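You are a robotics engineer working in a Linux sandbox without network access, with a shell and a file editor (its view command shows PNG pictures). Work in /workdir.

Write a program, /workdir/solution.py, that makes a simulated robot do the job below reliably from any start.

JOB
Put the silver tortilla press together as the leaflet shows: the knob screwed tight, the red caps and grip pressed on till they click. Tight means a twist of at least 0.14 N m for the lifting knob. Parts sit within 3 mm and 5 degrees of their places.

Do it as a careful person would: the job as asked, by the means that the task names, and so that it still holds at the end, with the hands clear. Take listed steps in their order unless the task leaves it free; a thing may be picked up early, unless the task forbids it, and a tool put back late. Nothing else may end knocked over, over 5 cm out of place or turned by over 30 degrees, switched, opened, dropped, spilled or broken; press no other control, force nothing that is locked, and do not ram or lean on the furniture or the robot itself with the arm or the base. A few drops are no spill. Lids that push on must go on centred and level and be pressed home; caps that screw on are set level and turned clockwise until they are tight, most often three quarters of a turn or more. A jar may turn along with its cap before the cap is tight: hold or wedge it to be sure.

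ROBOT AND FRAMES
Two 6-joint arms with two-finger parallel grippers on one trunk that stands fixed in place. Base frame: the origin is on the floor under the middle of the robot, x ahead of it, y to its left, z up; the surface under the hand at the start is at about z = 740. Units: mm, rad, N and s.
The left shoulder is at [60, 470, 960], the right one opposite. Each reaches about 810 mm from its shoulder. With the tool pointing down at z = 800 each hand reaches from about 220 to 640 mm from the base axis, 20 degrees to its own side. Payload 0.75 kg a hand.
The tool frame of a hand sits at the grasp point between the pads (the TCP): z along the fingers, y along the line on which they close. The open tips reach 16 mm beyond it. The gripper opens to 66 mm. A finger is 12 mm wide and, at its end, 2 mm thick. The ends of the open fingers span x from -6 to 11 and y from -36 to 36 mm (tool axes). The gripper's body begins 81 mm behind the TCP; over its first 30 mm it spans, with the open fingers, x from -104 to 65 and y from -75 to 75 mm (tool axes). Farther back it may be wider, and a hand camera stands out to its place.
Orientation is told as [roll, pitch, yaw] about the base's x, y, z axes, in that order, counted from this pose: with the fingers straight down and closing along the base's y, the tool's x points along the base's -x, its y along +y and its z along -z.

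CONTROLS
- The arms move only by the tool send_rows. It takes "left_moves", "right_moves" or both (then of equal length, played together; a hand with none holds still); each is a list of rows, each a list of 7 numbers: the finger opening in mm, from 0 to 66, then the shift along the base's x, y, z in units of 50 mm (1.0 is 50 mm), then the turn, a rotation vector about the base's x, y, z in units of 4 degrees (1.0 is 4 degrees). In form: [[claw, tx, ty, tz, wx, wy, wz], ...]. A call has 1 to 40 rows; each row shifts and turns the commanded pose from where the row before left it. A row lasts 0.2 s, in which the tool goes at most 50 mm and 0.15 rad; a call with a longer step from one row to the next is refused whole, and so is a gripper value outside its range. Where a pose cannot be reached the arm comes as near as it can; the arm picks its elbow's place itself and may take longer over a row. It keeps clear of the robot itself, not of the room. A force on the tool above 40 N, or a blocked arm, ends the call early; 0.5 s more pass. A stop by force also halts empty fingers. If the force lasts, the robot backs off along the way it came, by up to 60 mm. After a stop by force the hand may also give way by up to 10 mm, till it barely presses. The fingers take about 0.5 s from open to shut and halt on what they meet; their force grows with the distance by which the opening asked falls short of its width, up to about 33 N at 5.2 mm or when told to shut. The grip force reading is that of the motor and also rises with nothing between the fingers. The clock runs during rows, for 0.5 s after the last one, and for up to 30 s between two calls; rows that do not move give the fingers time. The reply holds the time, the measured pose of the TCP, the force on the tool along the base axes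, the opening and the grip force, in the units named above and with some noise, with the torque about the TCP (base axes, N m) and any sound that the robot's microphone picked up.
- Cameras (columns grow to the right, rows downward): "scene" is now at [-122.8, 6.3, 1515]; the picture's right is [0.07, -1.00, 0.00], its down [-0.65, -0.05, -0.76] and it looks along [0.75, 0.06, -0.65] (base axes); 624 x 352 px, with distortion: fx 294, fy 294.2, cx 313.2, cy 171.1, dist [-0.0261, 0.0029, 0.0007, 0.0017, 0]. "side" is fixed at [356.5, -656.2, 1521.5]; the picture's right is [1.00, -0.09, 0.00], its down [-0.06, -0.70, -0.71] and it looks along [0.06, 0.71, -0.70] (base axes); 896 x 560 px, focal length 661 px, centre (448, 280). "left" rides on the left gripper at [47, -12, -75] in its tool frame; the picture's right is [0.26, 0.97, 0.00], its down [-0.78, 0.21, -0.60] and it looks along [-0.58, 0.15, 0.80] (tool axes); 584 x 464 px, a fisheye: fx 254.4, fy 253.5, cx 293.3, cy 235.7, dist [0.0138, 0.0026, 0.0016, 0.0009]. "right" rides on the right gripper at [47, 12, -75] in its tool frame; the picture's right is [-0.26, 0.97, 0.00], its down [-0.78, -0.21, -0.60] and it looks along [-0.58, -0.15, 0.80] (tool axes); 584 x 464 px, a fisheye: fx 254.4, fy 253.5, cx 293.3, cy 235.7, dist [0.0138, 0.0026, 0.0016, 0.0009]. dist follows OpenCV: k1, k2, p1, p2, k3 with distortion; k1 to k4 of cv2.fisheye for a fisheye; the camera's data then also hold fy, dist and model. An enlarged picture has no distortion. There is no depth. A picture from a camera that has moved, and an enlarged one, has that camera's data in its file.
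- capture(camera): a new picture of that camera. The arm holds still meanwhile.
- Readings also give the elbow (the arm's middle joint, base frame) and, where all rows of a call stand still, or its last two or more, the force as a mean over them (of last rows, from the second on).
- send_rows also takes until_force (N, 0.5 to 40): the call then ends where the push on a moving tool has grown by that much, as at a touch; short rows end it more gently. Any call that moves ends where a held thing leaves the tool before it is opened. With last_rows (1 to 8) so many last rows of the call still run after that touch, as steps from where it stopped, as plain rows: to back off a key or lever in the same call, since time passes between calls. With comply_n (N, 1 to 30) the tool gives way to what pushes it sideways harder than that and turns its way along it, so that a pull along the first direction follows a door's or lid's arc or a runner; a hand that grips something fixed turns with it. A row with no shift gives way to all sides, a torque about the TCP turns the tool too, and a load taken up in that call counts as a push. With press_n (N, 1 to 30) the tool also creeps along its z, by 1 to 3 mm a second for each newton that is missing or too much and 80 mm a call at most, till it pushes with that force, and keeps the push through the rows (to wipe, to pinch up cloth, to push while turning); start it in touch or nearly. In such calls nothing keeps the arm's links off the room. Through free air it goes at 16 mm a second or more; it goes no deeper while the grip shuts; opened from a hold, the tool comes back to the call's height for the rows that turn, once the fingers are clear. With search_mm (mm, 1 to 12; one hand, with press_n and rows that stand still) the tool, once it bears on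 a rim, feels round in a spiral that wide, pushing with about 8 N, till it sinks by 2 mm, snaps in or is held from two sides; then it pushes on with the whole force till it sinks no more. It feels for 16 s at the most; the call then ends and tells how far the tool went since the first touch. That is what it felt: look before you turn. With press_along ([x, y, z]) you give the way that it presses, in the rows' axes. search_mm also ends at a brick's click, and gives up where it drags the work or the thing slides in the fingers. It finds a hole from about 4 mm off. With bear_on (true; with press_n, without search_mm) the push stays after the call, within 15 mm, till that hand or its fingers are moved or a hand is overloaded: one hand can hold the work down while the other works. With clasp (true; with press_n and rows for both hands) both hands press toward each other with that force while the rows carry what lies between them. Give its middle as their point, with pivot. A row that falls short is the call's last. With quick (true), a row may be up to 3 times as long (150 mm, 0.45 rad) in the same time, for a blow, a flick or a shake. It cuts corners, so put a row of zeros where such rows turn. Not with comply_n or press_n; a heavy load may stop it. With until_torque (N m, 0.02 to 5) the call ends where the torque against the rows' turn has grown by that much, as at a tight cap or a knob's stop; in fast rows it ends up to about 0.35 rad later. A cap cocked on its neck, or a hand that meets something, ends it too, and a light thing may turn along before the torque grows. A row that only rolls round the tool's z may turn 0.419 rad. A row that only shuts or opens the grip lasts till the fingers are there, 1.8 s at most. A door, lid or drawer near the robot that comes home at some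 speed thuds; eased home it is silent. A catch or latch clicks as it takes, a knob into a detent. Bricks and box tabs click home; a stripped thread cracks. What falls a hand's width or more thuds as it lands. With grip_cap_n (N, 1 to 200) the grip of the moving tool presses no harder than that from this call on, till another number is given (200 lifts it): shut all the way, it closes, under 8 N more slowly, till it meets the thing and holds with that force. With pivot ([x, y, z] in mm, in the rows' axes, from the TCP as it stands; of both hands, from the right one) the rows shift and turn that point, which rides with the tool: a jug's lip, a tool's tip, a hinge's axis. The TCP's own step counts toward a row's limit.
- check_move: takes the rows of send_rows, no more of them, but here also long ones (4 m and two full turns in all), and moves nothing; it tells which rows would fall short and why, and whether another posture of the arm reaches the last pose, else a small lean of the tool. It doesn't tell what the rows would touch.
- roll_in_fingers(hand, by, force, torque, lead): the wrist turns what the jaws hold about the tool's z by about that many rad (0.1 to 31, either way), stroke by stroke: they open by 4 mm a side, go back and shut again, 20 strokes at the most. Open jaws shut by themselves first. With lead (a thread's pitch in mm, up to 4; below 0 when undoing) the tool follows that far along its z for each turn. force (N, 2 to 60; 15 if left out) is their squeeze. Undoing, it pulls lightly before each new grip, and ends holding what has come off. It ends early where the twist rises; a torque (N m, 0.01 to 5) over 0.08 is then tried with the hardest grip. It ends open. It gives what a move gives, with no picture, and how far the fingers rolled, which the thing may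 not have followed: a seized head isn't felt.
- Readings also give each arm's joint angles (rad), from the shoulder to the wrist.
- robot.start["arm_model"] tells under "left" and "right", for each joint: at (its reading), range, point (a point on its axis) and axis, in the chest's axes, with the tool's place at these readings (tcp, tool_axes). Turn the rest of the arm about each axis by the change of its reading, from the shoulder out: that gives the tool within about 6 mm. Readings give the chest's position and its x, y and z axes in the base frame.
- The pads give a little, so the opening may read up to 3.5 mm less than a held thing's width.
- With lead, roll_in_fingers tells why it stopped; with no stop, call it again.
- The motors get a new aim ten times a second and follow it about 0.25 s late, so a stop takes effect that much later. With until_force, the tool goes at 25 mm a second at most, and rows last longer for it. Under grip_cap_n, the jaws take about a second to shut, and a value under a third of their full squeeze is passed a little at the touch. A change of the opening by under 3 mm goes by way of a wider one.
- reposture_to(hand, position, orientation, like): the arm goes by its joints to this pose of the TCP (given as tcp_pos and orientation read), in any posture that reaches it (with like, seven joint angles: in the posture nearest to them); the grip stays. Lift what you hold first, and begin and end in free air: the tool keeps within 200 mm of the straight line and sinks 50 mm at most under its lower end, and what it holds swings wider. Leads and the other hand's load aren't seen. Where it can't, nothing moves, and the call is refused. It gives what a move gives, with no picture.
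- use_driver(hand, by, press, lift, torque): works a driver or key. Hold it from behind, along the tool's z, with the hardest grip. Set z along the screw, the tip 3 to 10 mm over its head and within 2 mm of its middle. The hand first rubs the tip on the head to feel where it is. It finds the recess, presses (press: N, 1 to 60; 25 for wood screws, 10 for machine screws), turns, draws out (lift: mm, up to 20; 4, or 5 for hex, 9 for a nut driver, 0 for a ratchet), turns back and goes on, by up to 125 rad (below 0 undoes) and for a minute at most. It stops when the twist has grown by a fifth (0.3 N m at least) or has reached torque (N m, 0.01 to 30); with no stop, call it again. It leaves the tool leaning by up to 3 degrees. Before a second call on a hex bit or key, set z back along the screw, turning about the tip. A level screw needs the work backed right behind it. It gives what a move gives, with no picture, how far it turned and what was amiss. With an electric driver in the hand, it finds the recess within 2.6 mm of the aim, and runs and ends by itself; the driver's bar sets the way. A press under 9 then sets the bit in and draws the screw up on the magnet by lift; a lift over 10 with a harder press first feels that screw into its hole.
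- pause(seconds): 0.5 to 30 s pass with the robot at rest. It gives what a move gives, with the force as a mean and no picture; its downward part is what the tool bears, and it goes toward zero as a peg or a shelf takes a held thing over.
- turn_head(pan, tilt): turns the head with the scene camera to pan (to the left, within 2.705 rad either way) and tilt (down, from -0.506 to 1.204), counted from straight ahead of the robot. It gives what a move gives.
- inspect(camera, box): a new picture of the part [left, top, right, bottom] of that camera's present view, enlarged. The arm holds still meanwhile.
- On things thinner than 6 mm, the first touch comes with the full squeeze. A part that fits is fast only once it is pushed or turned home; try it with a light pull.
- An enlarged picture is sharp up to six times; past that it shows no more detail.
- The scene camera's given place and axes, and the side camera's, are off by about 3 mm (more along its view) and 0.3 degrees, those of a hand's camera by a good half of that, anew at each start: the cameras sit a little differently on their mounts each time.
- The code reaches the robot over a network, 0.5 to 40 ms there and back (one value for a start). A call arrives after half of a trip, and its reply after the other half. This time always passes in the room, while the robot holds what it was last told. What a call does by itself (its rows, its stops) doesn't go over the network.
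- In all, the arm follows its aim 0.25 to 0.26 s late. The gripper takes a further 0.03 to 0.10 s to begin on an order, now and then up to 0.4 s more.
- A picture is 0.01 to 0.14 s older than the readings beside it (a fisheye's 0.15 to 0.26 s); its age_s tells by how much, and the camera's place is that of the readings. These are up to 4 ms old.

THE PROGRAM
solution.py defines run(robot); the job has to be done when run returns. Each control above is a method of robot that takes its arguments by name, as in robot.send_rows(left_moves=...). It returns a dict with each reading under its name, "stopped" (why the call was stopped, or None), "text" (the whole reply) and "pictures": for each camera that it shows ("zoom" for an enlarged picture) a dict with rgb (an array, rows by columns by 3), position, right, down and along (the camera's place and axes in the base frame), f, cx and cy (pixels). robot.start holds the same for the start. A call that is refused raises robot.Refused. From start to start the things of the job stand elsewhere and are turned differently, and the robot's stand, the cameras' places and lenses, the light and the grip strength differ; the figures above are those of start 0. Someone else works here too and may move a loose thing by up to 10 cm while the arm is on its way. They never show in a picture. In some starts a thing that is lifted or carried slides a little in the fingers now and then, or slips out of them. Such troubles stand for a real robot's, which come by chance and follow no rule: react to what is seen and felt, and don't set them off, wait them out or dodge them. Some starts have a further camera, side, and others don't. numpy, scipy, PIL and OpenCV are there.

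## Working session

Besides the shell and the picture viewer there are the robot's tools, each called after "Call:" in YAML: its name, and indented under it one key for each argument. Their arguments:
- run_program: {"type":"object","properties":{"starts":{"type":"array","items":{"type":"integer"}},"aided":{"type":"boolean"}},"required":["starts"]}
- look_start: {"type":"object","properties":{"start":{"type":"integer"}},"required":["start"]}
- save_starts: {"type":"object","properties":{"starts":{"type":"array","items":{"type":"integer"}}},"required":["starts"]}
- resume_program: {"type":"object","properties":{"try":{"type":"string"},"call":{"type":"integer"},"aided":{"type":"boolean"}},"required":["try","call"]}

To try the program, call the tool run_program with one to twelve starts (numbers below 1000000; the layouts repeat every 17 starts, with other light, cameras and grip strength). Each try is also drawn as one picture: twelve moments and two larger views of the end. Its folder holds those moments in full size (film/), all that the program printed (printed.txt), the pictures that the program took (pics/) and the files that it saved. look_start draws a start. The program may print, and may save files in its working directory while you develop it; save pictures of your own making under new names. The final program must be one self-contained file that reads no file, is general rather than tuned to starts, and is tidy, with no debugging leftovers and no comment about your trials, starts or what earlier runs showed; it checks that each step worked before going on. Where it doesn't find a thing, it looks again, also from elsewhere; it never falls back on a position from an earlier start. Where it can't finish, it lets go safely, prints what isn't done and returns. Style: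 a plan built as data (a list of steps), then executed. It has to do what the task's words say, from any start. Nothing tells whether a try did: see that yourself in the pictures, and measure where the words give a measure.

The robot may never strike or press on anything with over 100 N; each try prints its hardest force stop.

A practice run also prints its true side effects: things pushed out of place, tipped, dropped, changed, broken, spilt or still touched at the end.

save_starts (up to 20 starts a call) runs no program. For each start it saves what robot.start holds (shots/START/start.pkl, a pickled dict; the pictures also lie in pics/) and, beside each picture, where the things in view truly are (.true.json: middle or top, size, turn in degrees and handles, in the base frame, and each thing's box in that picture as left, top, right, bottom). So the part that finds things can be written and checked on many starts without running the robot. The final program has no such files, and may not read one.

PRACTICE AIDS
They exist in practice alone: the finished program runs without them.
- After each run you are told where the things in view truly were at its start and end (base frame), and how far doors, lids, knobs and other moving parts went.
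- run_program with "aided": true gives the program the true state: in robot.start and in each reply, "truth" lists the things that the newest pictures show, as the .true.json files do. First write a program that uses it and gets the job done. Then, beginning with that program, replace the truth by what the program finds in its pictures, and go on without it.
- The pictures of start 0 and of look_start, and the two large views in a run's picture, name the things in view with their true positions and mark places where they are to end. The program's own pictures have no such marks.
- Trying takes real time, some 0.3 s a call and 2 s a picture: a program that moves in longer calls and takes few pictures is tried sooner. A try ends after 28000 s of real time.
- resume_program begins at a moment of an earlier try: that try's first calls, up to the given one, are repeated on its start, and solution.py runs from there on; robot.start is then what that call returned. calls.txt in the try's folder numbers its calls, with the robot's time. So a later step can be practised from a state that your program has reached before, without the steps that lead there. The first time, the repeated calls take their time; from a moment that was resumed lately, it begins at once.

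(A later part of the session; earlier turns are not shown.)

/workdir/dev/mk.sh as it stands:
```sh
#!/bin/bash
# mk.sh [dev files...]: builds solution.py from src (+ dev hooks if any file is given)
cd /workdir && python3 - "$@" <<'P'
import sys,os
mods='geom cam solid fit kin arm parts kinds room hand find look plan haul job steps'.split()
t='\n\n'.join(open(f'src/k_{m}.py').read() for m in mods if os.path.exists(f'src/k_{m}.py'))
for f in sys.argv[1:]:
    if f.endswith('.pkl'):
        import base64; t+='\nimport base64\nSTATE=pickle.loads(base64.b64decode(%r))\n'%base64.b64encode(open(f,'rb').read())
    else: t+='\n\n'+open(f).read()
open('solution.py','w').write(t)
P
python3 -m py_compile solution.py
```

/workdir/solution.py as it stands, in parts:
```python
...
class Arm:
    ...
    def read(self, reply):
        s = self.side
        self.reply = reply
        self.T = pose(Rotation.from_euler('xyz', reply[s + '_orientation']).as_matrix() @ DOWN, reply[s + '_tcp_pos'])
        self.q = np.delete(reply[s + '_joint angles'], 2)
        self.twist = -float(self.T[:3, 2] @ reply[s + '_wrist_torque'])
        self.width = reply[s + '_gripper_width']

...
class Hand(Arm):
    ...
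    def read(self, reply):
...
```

```bash
cd /workdir; (python dev/fake.py 0 2 4 6 8 10 12 14 16 > /tmp/f0.txt 2>&1 &); timeout 570 python dev/fake.py 1 3 5 7 9 11 13 15 > /tmp/f1.txt 2>&1; cat /tmp/f0.txt /tmp/f1.txt | cut -c1-900
```

```text
The tortilla press is put together.
== 0: cpu 49 sim 781 looks 170  | R cap(358,-180,-12) s0 c0.3 ->(355,-214,30) | R cap(460,-157,6) s0 c0.3 ->(295,-214,45) | R upper(570,-108,-90) s30 c2.2 drag(466,-143,-90) ->(315,-353,180) | R pin(451,-245,-10) s-60 c0.4 ->(260,66,-30 t83) | L pin(260,66,-30 t83) s75 c0.3 ->(299,166,30 t83) | R pin(511,-245,5) s-60 c0.4 ->(260,66,-30 t83) | L pin(260,66,-30 t83) s75 c0.3 ->(274,191,60 t83) | L base(560,135,-74) s-15 c1.3 | L lower(671,467,65) s15 c0.5 =>c0.6 w | R upper(315,-353,180) s30 c0.9 =>c3.7 rho512 w | L pin(274,191,60 t83) s-75 c0.4 =>c0.3 w | R cap(295,-214,45) s-40 c0.5 =>c1.2 w | R knob(685,-296,0) s-40 c0.7 ->(355,-274,120) | R knob(355,-274,120) s0 c0.3 =>c0.4 | L lever(498,470,180) s0 c0.3 | L pin(299,166,30 t83) s-75 c0.4 =>c0.3 w | R cap(355,-214,30) s40 c0.7 =>c0.8 w | L grip(431,387,3) s-60 c0.4 ->(260,166,30 t90) | L grip(260,166,30 t90) s90 c0.3 [r lever y79 s0 c0.
The tortilla press is put together.
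== 2: cpu 60 sim 870 looks 188  | L grip(629,300,-15) s48 c0.9 ->(355,244,90 t90) | L knob(349,118,-0) s0 c0.3 ->(295,263,-45) | R cap(485,-22,-17) s-40 c0.5 ->(360,-205,120 t90) | R upper(623,-41,-94) s40 c1.9 drag(483,-93,-94) | R upper(483,-93,-94) s15 c2.4 drag(355,-70,-94) ->(306,-319,150) | R pin(512,-190,10) s-60 c0.4 ->(261,23,-30 t83) | L pin(261,23,-30 t83) s90 c0.3 ->(235,203,-0 t83) | R pin(451,-191,12) s75 c1.9 ->(295,-97,90 t83) | L pin(295,-97,90 t83) s-75 c0.3 ->(441,243,30 t83) | L base(575,163,-90) s-15 c0.7 | L lower(631,468,100) s0 c0.5 =>c0.4 w | R upper(306,-319,150) s15 c0.3 =>c6.7 rho540 w | L pin(235,203,-0 t83) s-75 c0.4 =>c0.3 w | R cap(360,-205,120 t90) s-90 c0.4 ->(380,-265,120 t90) | R cap(380,-265,120 t90) s-48 c0.9 =>c1.9 w | L knob(295,263,-45) s0 c0.3 =>c0.3 | L lever(500,526,180) s0 c0.3 | L pin(441,243,30 t83) s-75 c0.4 =>c0.3 w | R cap(452,-267,-10 t1
The tortilla press is put together.
== 4: cpu 63 sim 726 looks 152  | L grip(430,387,-5) s-60 c0.4 ->(556,227,-150 t90) | L cap(470,-86,-11) s-40 c0.9 ->(482,127,-135) | R upper(578,-107,-90) s30 c2.2 drag(473,-141,-90) ->(314,-375,-150) | L base(364,202,160) s-15 c0.4 | R base(320,-56,125) s-58 c1.9 | L lower(655,455,-107) s-30 c0.6 =>c0.8 w | R upper(314,-375,-150) s-15 c0.6 =>c0.4 rho480 w | R pin(458,-243,3) s-60 c0.5 =>c1.1 w | L cap(482,127,-135) s40 c0.7 =>c1.7 w | R knob(384,-253,0) s0 c0.3 =>c0.3 | L lever(507,469,180) s0 c0.3 ->(275,5,-30) | R lever(275,5,-30) s0 c0.6 | R pin(518,-243,2) s-60 c0.5 =>c1.1 w | R cap(505,-325,11) s-20 c0.4 ->(242,47,-30) | L cap(242,47,-30) s40 c0.7 =>c0.8 w | L grip(556,227,-150 t90) s90 c0.3 [r lever y76 s15 c0.6] =>c1.2 w [r grip y0 s-90 c0.3]
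The tortilla press is put together.
== 6: cpu 59 sim 711 looks 152  | L grip(462,257,-4) s0 c0.3 ->(367,307,-30) | R knob(410,-129,-1) s0 c0.3 ->(354,-233,30) | R upper(571,-154,-92) s30 c1.9 drag(511,-191,-92) ->(311,-352,180) | L base(456,99,83) s-15 c0.5 | L base(413,71,57) s0 c0.3 | L lower(648,327,-91) s-15 c0.5 =>c0.6 w | R upper(311,-352,180) s-30 c0.5 =>c2.4 rho505 w | R pin(447,-287,7) s-60 c0.5 =>c1.1 w | R cap(472,-344,-16) s0 c2.1 ->(241,50,180) | L cap(241,50,180) s40 c0.7 =>c1.7 w | R knob(354,-233,30) s0 c0.3 =>c0.3 | L lever(513,425,179) s-30 c0.4 | R pin(508,-289,8) s-60 c0.4 =>c1.1 w | R cap(552,-367,15) s20 c0.4 ->(302,108,75) | L cap(302,108,75) s40 c0.7 =>c0.8 w | L grip(367,307,-30) s75 c2.7 [r lever y79 s0 c0.5] =>c0.9 w [r grip y0 s-90 c0.3]
The tortilla press is put together.
== 8: cpu 59 sim 738 looks 155  | L grip(335,106,3 t91) s-60 c1.2 ->(296,-200,90 t90) | R cap(376,19,-10) s20 c0.3 ->(356,-101,0) | L upper(623,44,177) s30 c5.8 drag(453,50,-133) | L upper(453,50,-133) s15 c1.8 drag(406,102,-132) ->(307,361,-30) | L base(501,254,88) s30 c0.3 | L base(528,215,139) s-40 c0.4 | L lower(640,526,90) s15 c0.5 =>c0.6 w | L upper(307,361,-30) s-15 c0.4 =>c0.4 rho462 w | R pin(452,-92,-3) s-60 c0.4 =>c1.1 w | L cap(356,-101,0) s40 c0.7 =>c1.7 w | R knob(660,-165,-0) s40 c0.7 ->(297,-1,105) | L knob(297,-1,105) s0 c0.3 =>c0.3 | L lever(503,620,180) s0 c0.3 | R pin(512,-92,11) s-60 c0.5 =>c1.5 w | R cap(427,-167,-9) s20 c0.4 ->(357,-61,90) | L cap(357,-61,90) s20 c0.3 =>c0.9 w | R grip(296,-200,90 t90) s90 c0.3 [l lever y76 s15 c0.3] =>c0.9 w [l grip y0 s-90 c0.3]
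The tortilla press is put together.
== 10: cpu 42 sim 781 looks 166  | L knob(470,22,8) s20 c0.3 ->(444,257,-75) | R cap(356,-88,7) s0 c0.3 ->(345,-204,45) | R upper(621,-135,2) s30 c2.8 drag(571,-131,2) | R upper(571,-131,2) s30 c3.5 drag(450,-42,27) | L upper(450,-42,27) s-30 c1.9 drag(396,30,27) ->(324,617,180) | R pin(441,-193,7) s75 c1.9 ->(305,-103,90 t83) | L pin(305,-103,90 t83) s-75 c0.3 ->(230,196,30 t83) | R pin(501,-193,8) s75 c1.9 ->(305,-103,90 t83) | L pin(305,-103,90 t83) s-75 c0.3 ->(230,256,30 t83) | L base(565,157,-90) s-15 c0.5 | L lower(632,487,83) s15 c0.5 =>c0.6 w | L upper(324,617,180) s15 c0.4 =>c3.6 rho516 w | L pin(230,256,30 t83) s-75 c0.4 =>c0.3 w | R cap(345,-204,45) s-40 c2.0 =>c1.2 w | L knob(444,257,-75) s0 c0.3 =>c0.3 | L lever(490,515,180) s0 c0.3 | L pin(230,196,30 t83) s-75 c0.4 =>c0.3 w | R cap(574,-248,3) s-20 c2.4 =>c2.8 w | L grip(368,370,9) s75 c3.0 [r lever y79 s0 c0.4] =>c1.3 w [
The tortilla press is put together.
== 12: cpu 51 sim 781 looks 167  | R knob(411,-167,-3) s0 c0.3 ->(348,-231,45) | R upper(563,-105,-90) s30 c2.2 drag(459,-141,-90) ->(309,-350,180) | R pin(444,-241,-13) s75 c1.9 ->(288,-105,60 t83) | L pin(288,-105,60 t83) s-75 c0.4 ->(541,190,150 t83) | R pin(504,-241,5) s75 c1.9 ->(288,-105,60 t83) | L pin(288,-105,60 t83) s-75 c0.4 ->(247,154,60 t83) | L base(433,102,-104) s-40 c0.3 | R base(399,33,-57) s40 c1.4 | L lower(610,444,99) s0 c0.4 =>c0.4 w | R upper(309,-350,180) s30 c0.9 =>c1.6 rho495 w | L pin(247,154,60 t83) s-75 c0.4 =>c0.5 w | R cap(701,-299,15) s-40 c1.2 =>c1.2 w | R knob(348,-231,45) s0 c0.3 =>c0.3 | L lever(492,470,179) s0 c0.3 | L pin(541,190,150 t83) s-75 c0.3 =>c0.3 w | R cap(750,-262,0) s45 c9.1 ->(288,-151,120) | R cap(288,-151,120) s40 c0.7 =>c0.8 w | L grip(371,318,2) s-48 c0.3 ->(293,150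,30 t90) | L grip(293,150,30 t90) s90 c0.3 [r lever y79 s0 c0.4] =>c1.1
The tortilla press is put together.
== 1: cpu 44 sim 760 looks 165  | L grip(363,168,3) s48 c0.9 ->(344,319,-90 t90) | L knob(378,43,3) s0 c0.4 ->(284,220,-30) | R cap(379,-119,-5) s0 c0.3 ->(345,-180,45) | R upper(560,-53,-90) s40 c2.6 drag(430,-64,-65) ->(306,-299,180) | R pin(501,-189,7) s75 c3.3 ->(305,-100,90 t83) | L pin(305,-100,90 t83) s-75 c0.3 ->(429,241,30 t83) | R pin(441,-189,9) s75 c1.9 ->(305,-100,90 t83) | L pin(305,-100,90 t83) s-75 c0.3 ->(229,260,30 t83) | L base(564,161,-90) s-15 c0.4 | L lower(632,358,-175) s0 c0.5 =>c0.4 w | R upper(306,-299,180) s30 c1.0 =>c7.2 rho539 w | L pin(229,260,30 t83) s-75 c0.4 =>c0.3 w | R cap(345,-180,45) s-40 c0.8 =>c1.2 w | L knob(284,220,-30) s0 c0.3 =>c0.3 | L lever(489,520,179) s0 c0.3 | L pin(429,241,30 t83) s-75 c0.4 =>c0.3 w | R cap(535,-269,10) s-20 c0.4 =>c2.8 w | L grip(344,319,-90 t90) s90 c0.3 [r lever y79 s0 c0.4] =>c0.7 w [l grip y0 s115 c0.4]
The tortilla press is put together.
== 3: cpu 38 sim 702 looks 145  | R cap(416,-180,13) s-40 c0.4 ->(294,145,-75) | R upper(633,-147,-89) s40 c3.1 drag(439,-67,-64) ->(369,-316,-150) | L base(620,96,91) s0 c1.9 | L lower(694,337,-89) s-30 c0.9 =>c0.7 w | R upper(369,-316,-150) s-30 c0.4 =>c0.4 rho482 w | R pin(514,-285,9) s-60 c0.5 =>c1.1 w | L cap(294,145,-75) s40 c0.7 =>c1.7 w | R knob(490,-229,-8) s0 c0.3 =>c0.3 | L lever(555,431,-179) s-15 c0.3 ->(233,18,-60) | R lever(233,18,-60) s0 c1.9 | R pin(574,-285,8) s-60 c0.5 =>c1.1 w | R cap(651,-336,-106 t90) s-75 c3.3 ->(226,44,-0 t90) | L cap(226,44,0 t90) s-48 c2.4 =>c2.1 w | L grip(438,271,-6) s75 c2.3 [r lever y79 s0 c0.3] =>c1.6 w [r grip y0 s-90 c0.3]
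The tortilla press is put together.
== 5: cpu 35 sim 714 looks 155  | R cap(342,-131,10) s0 c0.3 ->(310,-230,45) | R upper(518,-111,-84) s15 c2.0 drag(434,-143,-84) ->(301,-348,30) | R pin(446,-240,9) s-60 c0.4 ->(308,89,-90 t83) | L pin(308,89,-90 t83) s75 c0.3 ->(253,210,30 t83) | R pin(506,-240,9) s-60 c0.4 ->(308,89,-90 t83) | L pin(308,89,-90 t83) s75 c0.3 ->(253,290,30 t83) | L base(602,158,-91) s0 c0.3 | L lower(628,377,90) s-15 c0.5 =>c0.6 w | R upper(301,-348,30) s30 c1.2 =>c1.7 rho495 w | L pin(253,290,30 t83) s-75 c0.4 =>c0.5 w | R cap(310,-230,45) s-40 c0.5 =>c1.3 w | R knob(548,-312,3) s0 c0.4 =>c0.3 | L lever(492,471,-180) s0 c0.3 | L pin(253,210,30 t83) s-75 c0.4 =>c0.3 w | R cap(493,-304,10) s-20 c0.4 =>c2.8 w | L grip(328,183,-3 t91) s90 c0.3 [r lever y79 s0 c0.4] =>c1.2 w [r grip y0 s115 c0.4]
The tortilla press is put together.
== 7: cpu 66 sim 705 looks 147  | L grip(727,293,-16) s-48 c0.5 ->(313,-215,90 t90) | L knob(381,-27,-0) s-20 c0.4 ->(355,384,0) | L upper(570,47,-90) s40 c2.7 drag(450,98,-90) ->(295,563,0) | L base(491,270,-83) s-40 c0.3 | L base(543,253,-26) s30 c0.4 | L lower(641,560,170) s0 c0.4 =>c0.4 w | L upper(295,563,0) s-15 c0.3 =>c0.4 rho478 w | R pin(450,-88,-10) s-60 c0.4 =>c1.1 w | L cap(698,183,17) s40 c1.5 =>c1.7 w | L knob(355,384,0) s0 c0.3 =>c0.4 | L lever(501,625,180) s0 c0.3 | R pin(510,-88,10) s-60 c0.5 =>c1.6 w | R cap(433,-172,-12) s-20 c0.5 ->(314,-96,105) | L cap(314,-96,105) s20 c0.3 =>c0.8 w | R grip(313,-215,90 t90) s90 c0.3 [l lever y76 s15 c0.6] =>c1.2 w [l grip y0 s-90 c0.3]
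The tortilla press is put together.
== 9: cpu 48 sim 781 looks 168  | R grip(356,129,-4) s48 c0.9 ->(359,-286,120 t90) | R cap(365,-35,15) s0 c0.3 ->(420,-92,75) | L upper(554,-6,-90) s50 c1.2 drag(474,35,-115) | L upper(474,35,-115) s30 c1.9 drag(426,85,-115) ->(289,350,30) | R pin(497,-141,-14) s-60 c0.6 ->(299,88,-90 t83) | L pin(299,88,-90 t83) s75 c0.3 ->(485,308,30 t83) | L base(560,208,-90) s-30 c1.5 | L lower(635,504,92) s15 c0.5 =>c0.6 w | L upper(289,350,30) s15 c0.3 =>c0.4 rho450 w | L pin(485,308,30 t83) s-75 c0.4 =>c0.3 w | R cap(384,-182,3) s0 c0.6 ->(280,-172,30) | R cap(280,-172,30) s-40 c0.5 =>c1.3 w | R knob(329,-129,9 t180) s-135 c3.4 ->(280,-126,90 t90) | R knob(280,-126,90 t90) s60 c1.7 ->(239,-12,120) | L knob(239,-12,120) s0 c0.3 =>c0.3 | L lever(486,567,179) s0 c0.3 | L pin(437,-142,14) s-60 c0.5 =>c1.1 w | R cap(420,-92,75) s-40 c0.6 =>c1.3 w | R grip(359,-286,120 t90) s90 c0.7 [l lever y79 s0 c0.4
The tortilla press is put together.
== 11: cpu 53 sim 714 looks 153  | R grip(363,57,4) s48 c0.9 ->(308,-197,90 t90) | L knob(423,98,-7) s0 c0.3 ->(347,302,-30) | L upper(588,-2,93) s-40 c1.3 drag(506,35,68) | L upper(506,35,68) s-30 c1.9 drag(456,84,68) ->(297,404,-30) | L base(619,197,89) s15 c1.7 | L lower(629,428,90) s15 c0.5 =>c0.6 w | L upper(297,404,-30) s-15 c0.3 =>c0.4 rho462 w | R pin(444,-190,9) s-60 c0.4 =>c1.1 w | L cap(423,-80,-5) s40 c1.0 =>c1.7 w | L knob(347,302,-30) s0 c0.3 =>c0.3 | L lever(493,523,180) s0 c0.3 | R pin(504,-189,10) s-60 c0.4 =>c1.5 w | R cap(572,-262,13 t180) s-150 c0.8 ->(248,-118,-15 t180) | R cap(248,-118,-15 t180) s135 c2.3 ->(288,-87,90 t90) | L cap(288,-87,90 t90) s-48 c4.1 =>c2.1 w | R grip(308,-197,90 t90) s90 c0.3 [l lever y76 s15 c0.3] =>c0.9 w [l grip y0 s-90 c0.3]
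The tortilla press is put together.
== 13: cpu 54 sim 680 looks 142  | L grip(370,70,3) s0 c0.3 ->(348,749,30) | L knob(406,272,-178 t69) s-40 c1.7 ->(351,329,-90) | L upper(568,57,-90) s40 c2.4 drag(447,106,-90) ->(299,651,30) | L base(572,271,-90) s58 c0.5 | L base(636,254,-90) s-15 c1.3 | L lower(625,521,93) s15 c0.5 =>c0.6 w | L upper(299,651,30) s15 c0.4 =>c0.4 rho482 w | L pin(450,-77,-13) s-60 c0.5 =>c1.1 w | R cap(445,-153,-9) s-40 c0.9 =>c3.9 w | L knob(351,329,-90) s0 c0.3 =>c0.3 | L lever(496,627,179) s0 c0.3 | L pin(510,-77,-13) s-48 c1.3 =>c4.7 w | R cap(659,-174,-16) s40 c0.9 =>c0.9 w | L grip(348,749,30) s75 c2.4 [r lever y109 s30 c1.5] =>c2.4 w [l grip y0 s115 c0.4]
The tortilla press is put together.
== 15: cpu 53 sim 806 looks 175  | L grip(374,254,-9) s48 c0.9 ->(347,272,-90 t90) | R knob(359,-152,1) s0 c0.3 ->(350,-227,45) | R cap(421,-90,-14) s0 c0.3 ->(310,-187,45) | R upper(564,-59,-90) s40 c2.6 drag(434,-68,-65) ->(299,-25,30) | R upper(299,-25,30) s15 c0.9 ->(301,-325,30) | R pin(506,-194,9) s-60 c0.4 ->(308,92,-90 t83) | L pin(308,92,-90 t83) s90 c0.3 ->(228,192,-0 t83) | R pin(446,-195,7) s-60 c0.4 ->(308,92,-90 t83) | L pin(308,92,-90 t83) s75 c0.3 ->(252,273,30 t83) | L base(567,155,-90) s-15 c0.6 | L lower(657,443,-90) s-15 c0.5 =>c0.6 w | R upper(301,-325,30) s30 c1.1 =>c5.8 rho528 w | L pin(252,273,30 t83) s-75 c0.4 =>c0.3 w | R cap(310,-187,45) s-40 c1.7 =>c1.3 w | R knob(350,-227,45) s0 c0.3 =>c1.0 | L lever(491,513,180) s0 c0.3 | L pin(228,192,-0 t83) s-75 c0.4 =>c0.3 w | R cap(721,-205,13) s45 c8.3 ->(310,-147,150) | R cap(310,-147,150) s40 c0.7 =>c0.8 w | L grip(3
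```

```bash
cd /workdir; tail -2 /tmp/f0.txt | cut -c1-200; cat dev/stress.py; cat src/k_haul.py; cut -c1-420 /tmp/stress1.txt | grep -v "^The tort" | grep -B1 '!!!' 
```

```text
The tortilla press is put together.
== 16: cpu 54 sim 823 looks 175  | L grip(544,285,-7) s-48 c0.4 ->(402,229,90 t90) | L knob(402,68,0) s0 c0.3 ->(342,228,-45) | R cap(402,-140,10) s0 c0.3 ->(365,-212,45) | R upper(619,-45,-90) s50 c1
"""stress.py a b: dry runs on disturbed layouts, seeds a..b"""
import sys; _a=sys.argv[1:]; sys.argv=sys.argv[:1]; __name__='x'
exec(open('/workdir/dev/fake.py').read())
def survey(job):
    job.go_home()
    if not job.base.found:
        room=job.room; room.lay_out(job.robot.lay[0])
        for p,(n,T) in zip(room.parts,job.robot.lay[1]): p.T,p.found=T,True
        room.shift(np.r_[RNG.normal(size=2)*4,0])
        for p in RNG.choice([p for p in room.parts if not room.in_holder(p.kind,p.T)],2,replace=False):
            for _ in range(200):
                a=RNG.uniform(0,6.3); d=RNG.uniform(40,100)*vec(np.cos(a),np.sin(a),0)
                T=shifted(pose(rot(Z*RNG.normal()*0.2)@p.T[:3,:3],p.T[:3,3]),d); pts=p.points(T)
                z0=room.on_floor(p.middle)[2]; inw=room.inward(pts)
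                if p.kind is BASE: T=room.standing(T); ok=np.abs(room.inward(apply(T,FEET))).min()>10
                else:
                    ok=inw.min()>0 or inw.max()<-3; T=shifted(T,Z*((BOARD_TOP if inw.min()>0 else TABLE)-z0))
                m=apply(T,p.solid.centre)
                if ok and m[0]<max(p.middle[0],640) and m[0]>280 and gap_to(as_spheres(p.points(T)+20*Z,12),room.obstacles(p))>0:
                    say(f'[moved {p.name} {where(p.T)}->{where(T)}]'); p.T=T; break
Job.survey=survey
def release(hand,T):
    k=hand.held.kind; yaw=RNG.normal()*(0.1 if k is UPPER else 0.04)
    _rel(hand,shifted(pose(rot(Z*yaw)@T[:3,:3],T[:3,3]),np.r_[RNG.normal(size=2)*2.5,RNG.normal()*0.7]))
for seed in range(int(_a[0]),int(_a[1])):
    RNG=np.random.default_rng(seed); r=Robot(seed%17); r.n=seed; t0=time.time(); del OUT[:]
    try: run(r)
    except SystemExit: pass
    except Exception: say(traceback.format_exc())
    print(f'== {seed} ({seed%17}): cpu {time.time()-t0:.0f} sim {r.clock:.0f} looks {r.looks}',''.join(OUT).replace('\n   ',' | '),flush=True)
CORNERS = np.array([(x, y, 0.0) for x in (-24, 24) for y in (-123, 123)])
WORKSPACE = np.array([(x, y, 0.0) for x in (-150, 150) for y in (-135, 150)])
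MOST_WRING = 760.0


def station_cost(hands, T, obstacles, lifters, spare=1.0):
    """How awkward it is to build the press with the base at T. lifters: the hands that can fetch the upper plate."""
    cost = 0.0
    for seat in (HINGE_PIN, PIVOT_PIN, KNOB_SEAT, UPPER_SEAT, HINGE_CAP, PIVOT_CAP, GRIP_SEAT, LOWER_SEAT, LEVER_SEAT):
        holds = seat_holds(lifters if seat is UPPER_SEAT else hands, seat, T, obstacles, spare)
        if not holds:
            return np.inf
        cost += cheapest(holds.values()).cost
    return cost


def stations(hands, base, obstacles, beside, lifters, count=6):
    """Some good poses for the base at the front of the bench, each with its cost; beside: what stays till it is there."""
    room, options, found = hands[0].room, [], []
    for yaw in (90, -90):
        for x in range(335, 460, 15):
            for y in range(-75, 116, 19):
                T = room.standing(shifted(turn(yaw), (x, y, 0)))
                if np.abs(room.inward(apply(T, FEET)) + 8).min() > 13 \
                        and gap_to(as_spheres(base.points(T) + 16 * Z, 14), obstacles + beside, 1.0) > 0:
                    burden = min(h.chain.leverage(T @ UPPER_SEAT.T @ g.T) for h in lifters for g in UPPER.grasps[:14])
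                    effort = 60 * norm(rotvec(T[:3, :3] @ base.T[:3, :3].T)) + abs(y - base.T[1, 3]) / 5
                    options.append((effort + max(burden, 490) + abs(y) / 3 + x / 4, T))
    for _, T in sorted(options, key=lambda option: option[0]):
        cost = station_cost(hands, T, obstacles, lifters)
        if cost < np.inf:
            found.append((cost, T))
        if len(found) == count:
            break
    return sorted(found, key=lambda option: option[0])


def plan_view(T):
    """A pose as seen from above: its place and its x axis, as complex numbers."""
    return T[0, 3] + 1j * T[1, 3], np.exp(1j * np.arctan2(T[1, 0], T[0, 0]))


class Hauls:
    """Ways to draw the base between poses by one of its forks, which goes straight, flat or with that end raised."""

    def __init__(self, hands, a, b, end, raised):
        self.end, self.raised, self.room = end, raised, hands[0].room
        share, fork = np.linspace(0, 1, 17)[:, None], 1j * end * FORK
        swing, move = np.angle(b[1] / a[1]), b[0] - a[0] + fork * (b[1] - a[1])
        self.axis = a[1] * np.exp(1j * share * swing)
        hitch = a[0] + fork * a[1] + share * move
        self.middle = hitch - fork * self.axis
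        pole, spread, friction = (166, 56, 6.0) if raised else (110, 79, 9.0)
        slip = move / (1j * end * self.axis) - 1j * pole * swing
        share = friction / (np.hypot(np.abs(slip), spread * swing) + 1e-6)
        self.force, self.wring = share * slip * 1j * end * self.axis, share * (spread ** 2 * swing - pole * slip.imag)
        wring = np.abs(self.wring).max(0)
        out = np.min([np.abs(hitch - complex(*h.chain.shoulder[:2])).max(0) for h in hands], 0)
        self.cost = 2 + 3 * raised + (np.abs(move) + 60 * np.abs(swing)) / 150 + (wring / 500) ** 4 + np.maximum(out - 560, 0) / 30
        for part in [p for p in self.room.parts if p.kind is not BASE]:
            d = (complex(*part.middle[:2]) - self.middle) / self.axis
            in_the_way = np.hypot(d.real, np.maximum(np.abs(d.imag) - 40, 0)).min(0) < 100 + min(part.solid.radius, 80)
            self.cost += in_the_way * (1.5 + max(0, part.middle[0] - 600) / 15)
        self.cost[(wring > MOST_WRING) | (hitch.real.min(0) < 215) | (out > (600 if raised else 700)) | self.catch()] = np.inf

    def inward(self, points):
        p = self.middle[..., None] + self.axis[..., None] * (points[:, 0] + 1j * points[:, 1])
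        return self.room.inward(np.stack([p.real, p.imag, 0 * p.real], -1))

    def catch(self):
        """Whether a foot, or a fork whose feet are both off the board, would run against the board's edge."""
        feet = self.inward(FEET)
        low = np.tile(np.maximum(feet[..., :2], feet[..., 2:]) < 0, 2)
        down = (FEET[:, 1] * self.end < 0) | (not self.raised)

        def meets(inward, off):
            least = np.minimum.accumulate(inward)
            return (down & (least < off) & (inward - least > 6) & (inward > -10)).any((0, 2))

        return meets(feet + 9, 8) | meets(np.where(low, self.inward(CORNERS), 30), 0)


class Haul:
    """One of those ways, with the hold for it if there is one."""

    def __init__(self, hauls, i, hands, base, obstacles):
        self.room, self.end, self.raised, self.cost = hauls.room, hauls.end, hauls.raised, hauls.cost[i]
        self.force, self.wring, self.hold = hauls.force[:, i], hauls.wring[:, i], None
        self.poses = [pose(rot(Z * np.angle(a)), (p.real, p.imag, 0)) for p, a in zip(hauls.middle[:, i], hauls.axis[:, i])]
        start, *poses = [self.room.standing(self.poses[0])] + [self.stance(T) for T in self.poses[2::2]]
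        if any(gap_to(as_spheres(base.points(T) + 28 * Z, 10), obstacles, 1.0) < 0 for T in poses):
            return
        grasps = [g for g in BASE.hauls if g.T[1, 3] * self.end > 0]
        options = dict(roll=0.2, reach=LIFT_REACH + 20 if self.raised else np.inf)
        holds = all_holds(hands, grasps, BASE, poses[-1], 0 * Z, obstacles + [(inv(poses[-1]), base.solid)], **options)
        for hold in sorted(holds.values(), key=lambda h: h.cost - abs(h.grasp.slant) / 60):
            hand, first = hold.hand, best_hold(hold.hand, hold.grasp, BASE, start, 0 * Z, obstacles, **options)
            if first and hand.straight([T @ hold.T for T in poses], 40.0, hand.posture(start @ hold.T)) \
                    and all(best_hold(hand, hold.grasp, BASE, T, 0 * Z, obstacles, **options) for T in poses[1:-1:2]):
                self.hold, self.spheres = first, np.vstack([first.spheres, hold.spheres])
                return

    def stance(self, T):
        """The base's pose on the way."""
        if not self.raised:
            return self.room.standing(T)
        heel = self.room.on_floor(apply(T, FEET[FEET[:, 1] * self.end < 0]), 7.0).mean(0)
        tilt = self.end * np.arcsin((BOARD_TOP + 5 - heel[2]) / 112)
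        return pose(T[:3, :3] @ rot(X * tilt), heel) @ pose(None, 56 * self.end * Y)


def plan_hauls(hands, base, station, obstacles):
    """One haul that ends at the station, or two with a stop in between; none if no such way is found."""
    a, b = plan_view(base.T), plan_view(station)
    places = (a[0] + b[0]) / 2 + grid(X, Y, 200, 20.0)[:, :2] @ (1, 1j)
    turns = np.sqrt(a[1] / b[1]) * b[1] * np.exp(1j * np.radians(np.arange(-60, 61, 10)))
    stops = np.r_[b[0], np.repeat(places, len(turns))], np.r_[b[1], np.tile(turns, len(places))]
    modes = [(end, raised) for end in (1, -1) for raised in (False, True)]
    legs = [[Hauls(hands, *ends, *mode) for mode in modes] for ends in ((a, stops), (stops, b))]
    first, second = (np.array([hauls.cost for hauls in leg]) for leg in legs)
    second[:, 0] = 0
    second[:, np.abs(legs[0][0].inward(FEET)[-1] + 8).min(1) < 10] += 4
    cost = first[:, None] + second
    for _ in range(60):
        j, k, i = np.unravel_index(cost.argmin(), cost.shape)
        if cost[j, k, i] == np.inf:
            break
        alike = (np.abs(stops[0] - stops[0][i]) < 35) & (np.abs(stops[1] - stops[1][i]) < 0.25)
        hauls = [Haul(legs[0][j], i, hands, base, obstacles)]
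        if hauls[0].hold is None:
            cost[j, :, alike] = np.inf
            continue
        hauls += [Haul(legs[1][k], i, hands, base, obstacles)] if i else []
        if hauls[-1].hold is not None:
            return hauls
        cost[:, k, alike] = np.inf
    return []
== 106 (4): cpu 20 sim 5 looks 0 [moved upper plate (581,-106,-90)->(602,-50,-94)][moved base (368,204,160)->(328,226,158)]
 !!! the base cannot be brought to where both hands reach it @ bring_near:263
--
== 110 (8): cpu 56 sim 127 looks 28 [moved upper plate (624,44,177)->(611,0,162)][moved knob (661,-165,-0)->(606,-174,10)] | L grip(336,106,3 t91) s60 c1.2 ->(238,-0,-150) | R grip(236,-1,-150) s-48 c0.4 ->(397,-234,120 t90) | L cap(377,19,-10) s0 c0.3 ->(338,259,-15) | R upper(611,0,162) s-30 c2.8 drag(613,-50,137) | R knob(606,-174,10) s20 c0.3 ->(477,-201,-90) | R upper(615,-47,136) s-30 c2.9 drag(615,-77,136)
 !!! no hand can pick up the upper plate @ bring_near:259 park:239 picks:215
--
== 123 (4): cpu 26 sim 67 looks 10 [moved upper plate (574,-108,-90)->(613,-29,-98)][moved cap (501,-327,11)->(446,-332,24)] | L grip(426,386,-5) s-60 c0.4 ->(359,-173,90 t90) | L upper(613,-29,-98) s40 c4.4 drag(487,85,-148) | L base(360,201,160) s-50 c0.4
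 !!! the base cannot be brought to where both hands reach it @ bring_near:263
--
== 130 (11): cpu 39 sim 554 looks 115 [moved knob (424,101,-7)->(426,34,-5)] | R grip(364,60,4) s60 c1.4 ->(290,-94,-0 t90) | L knob(426,34,-5) s-20 c0.4 ->(348,286,-30) | L upper(589,1,93) s-40 c1.3 drag(507,39,68) | L upper(509,41,68) s-30 c1.9 drag(458,89,68) ->(298,388,-30) | L base(620,201,89) s15 c1.6 | L lower(630,432,90) s15 c0.5 =>c0.6 w | L upper(302,388,-29) s-15 c0.4 =>c0.4 rho454 w | R pin(445,-186,9) s-
 !!! the right hand finds no free way @ press_on:367 bring:190 fetch:270 hop:223 put:57 put:65 go:121 travel:114
--
== 132 (13): cpu 6 sim 5 looks 0 [moved base (573,272,-90)->(613,207,-82)][moved cap (660,-173,-16)->(615,-166,-4)]
 !!! the base cannot be brought to where both hands reach it @ bring_near:263
--
== 138 (2): cpu 62 sim 395 looks 92 [moved lower plate (625,466,100)->(603,418,116)][moved grip (623,298,-15)->(633,397,9)] | L knob(342,116,-0) s0 c0.3 ->(348,200,-45) | R cap(479,-25,-17) s20 c0.3 ->(349,-200,-75) | R upper(617,-43,-94) s40 c1.5 drag(495,-89,-94) | R upper(498,-92,-89) s15 c2.5 drag(351,-63,-89) ->(299,-297,30) | R pin(505,-193,10) s-60 c0.4 ->(254,20,-30 t83) | L pin(251,25,-29 t83) s90 c0.3 ->(28
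 !!! the right hand finds no free way @ press_on:367 bring:191 come_in:84 go:121 travel:114
```

```bash
cd /workdir; cp -r src old/src_046; dev/mk.sh dev/hook.py; python -c "import ast;ast.parse(open('solution.py').read())"; wc -l solution.py
```

```text
3046 solution.py
```

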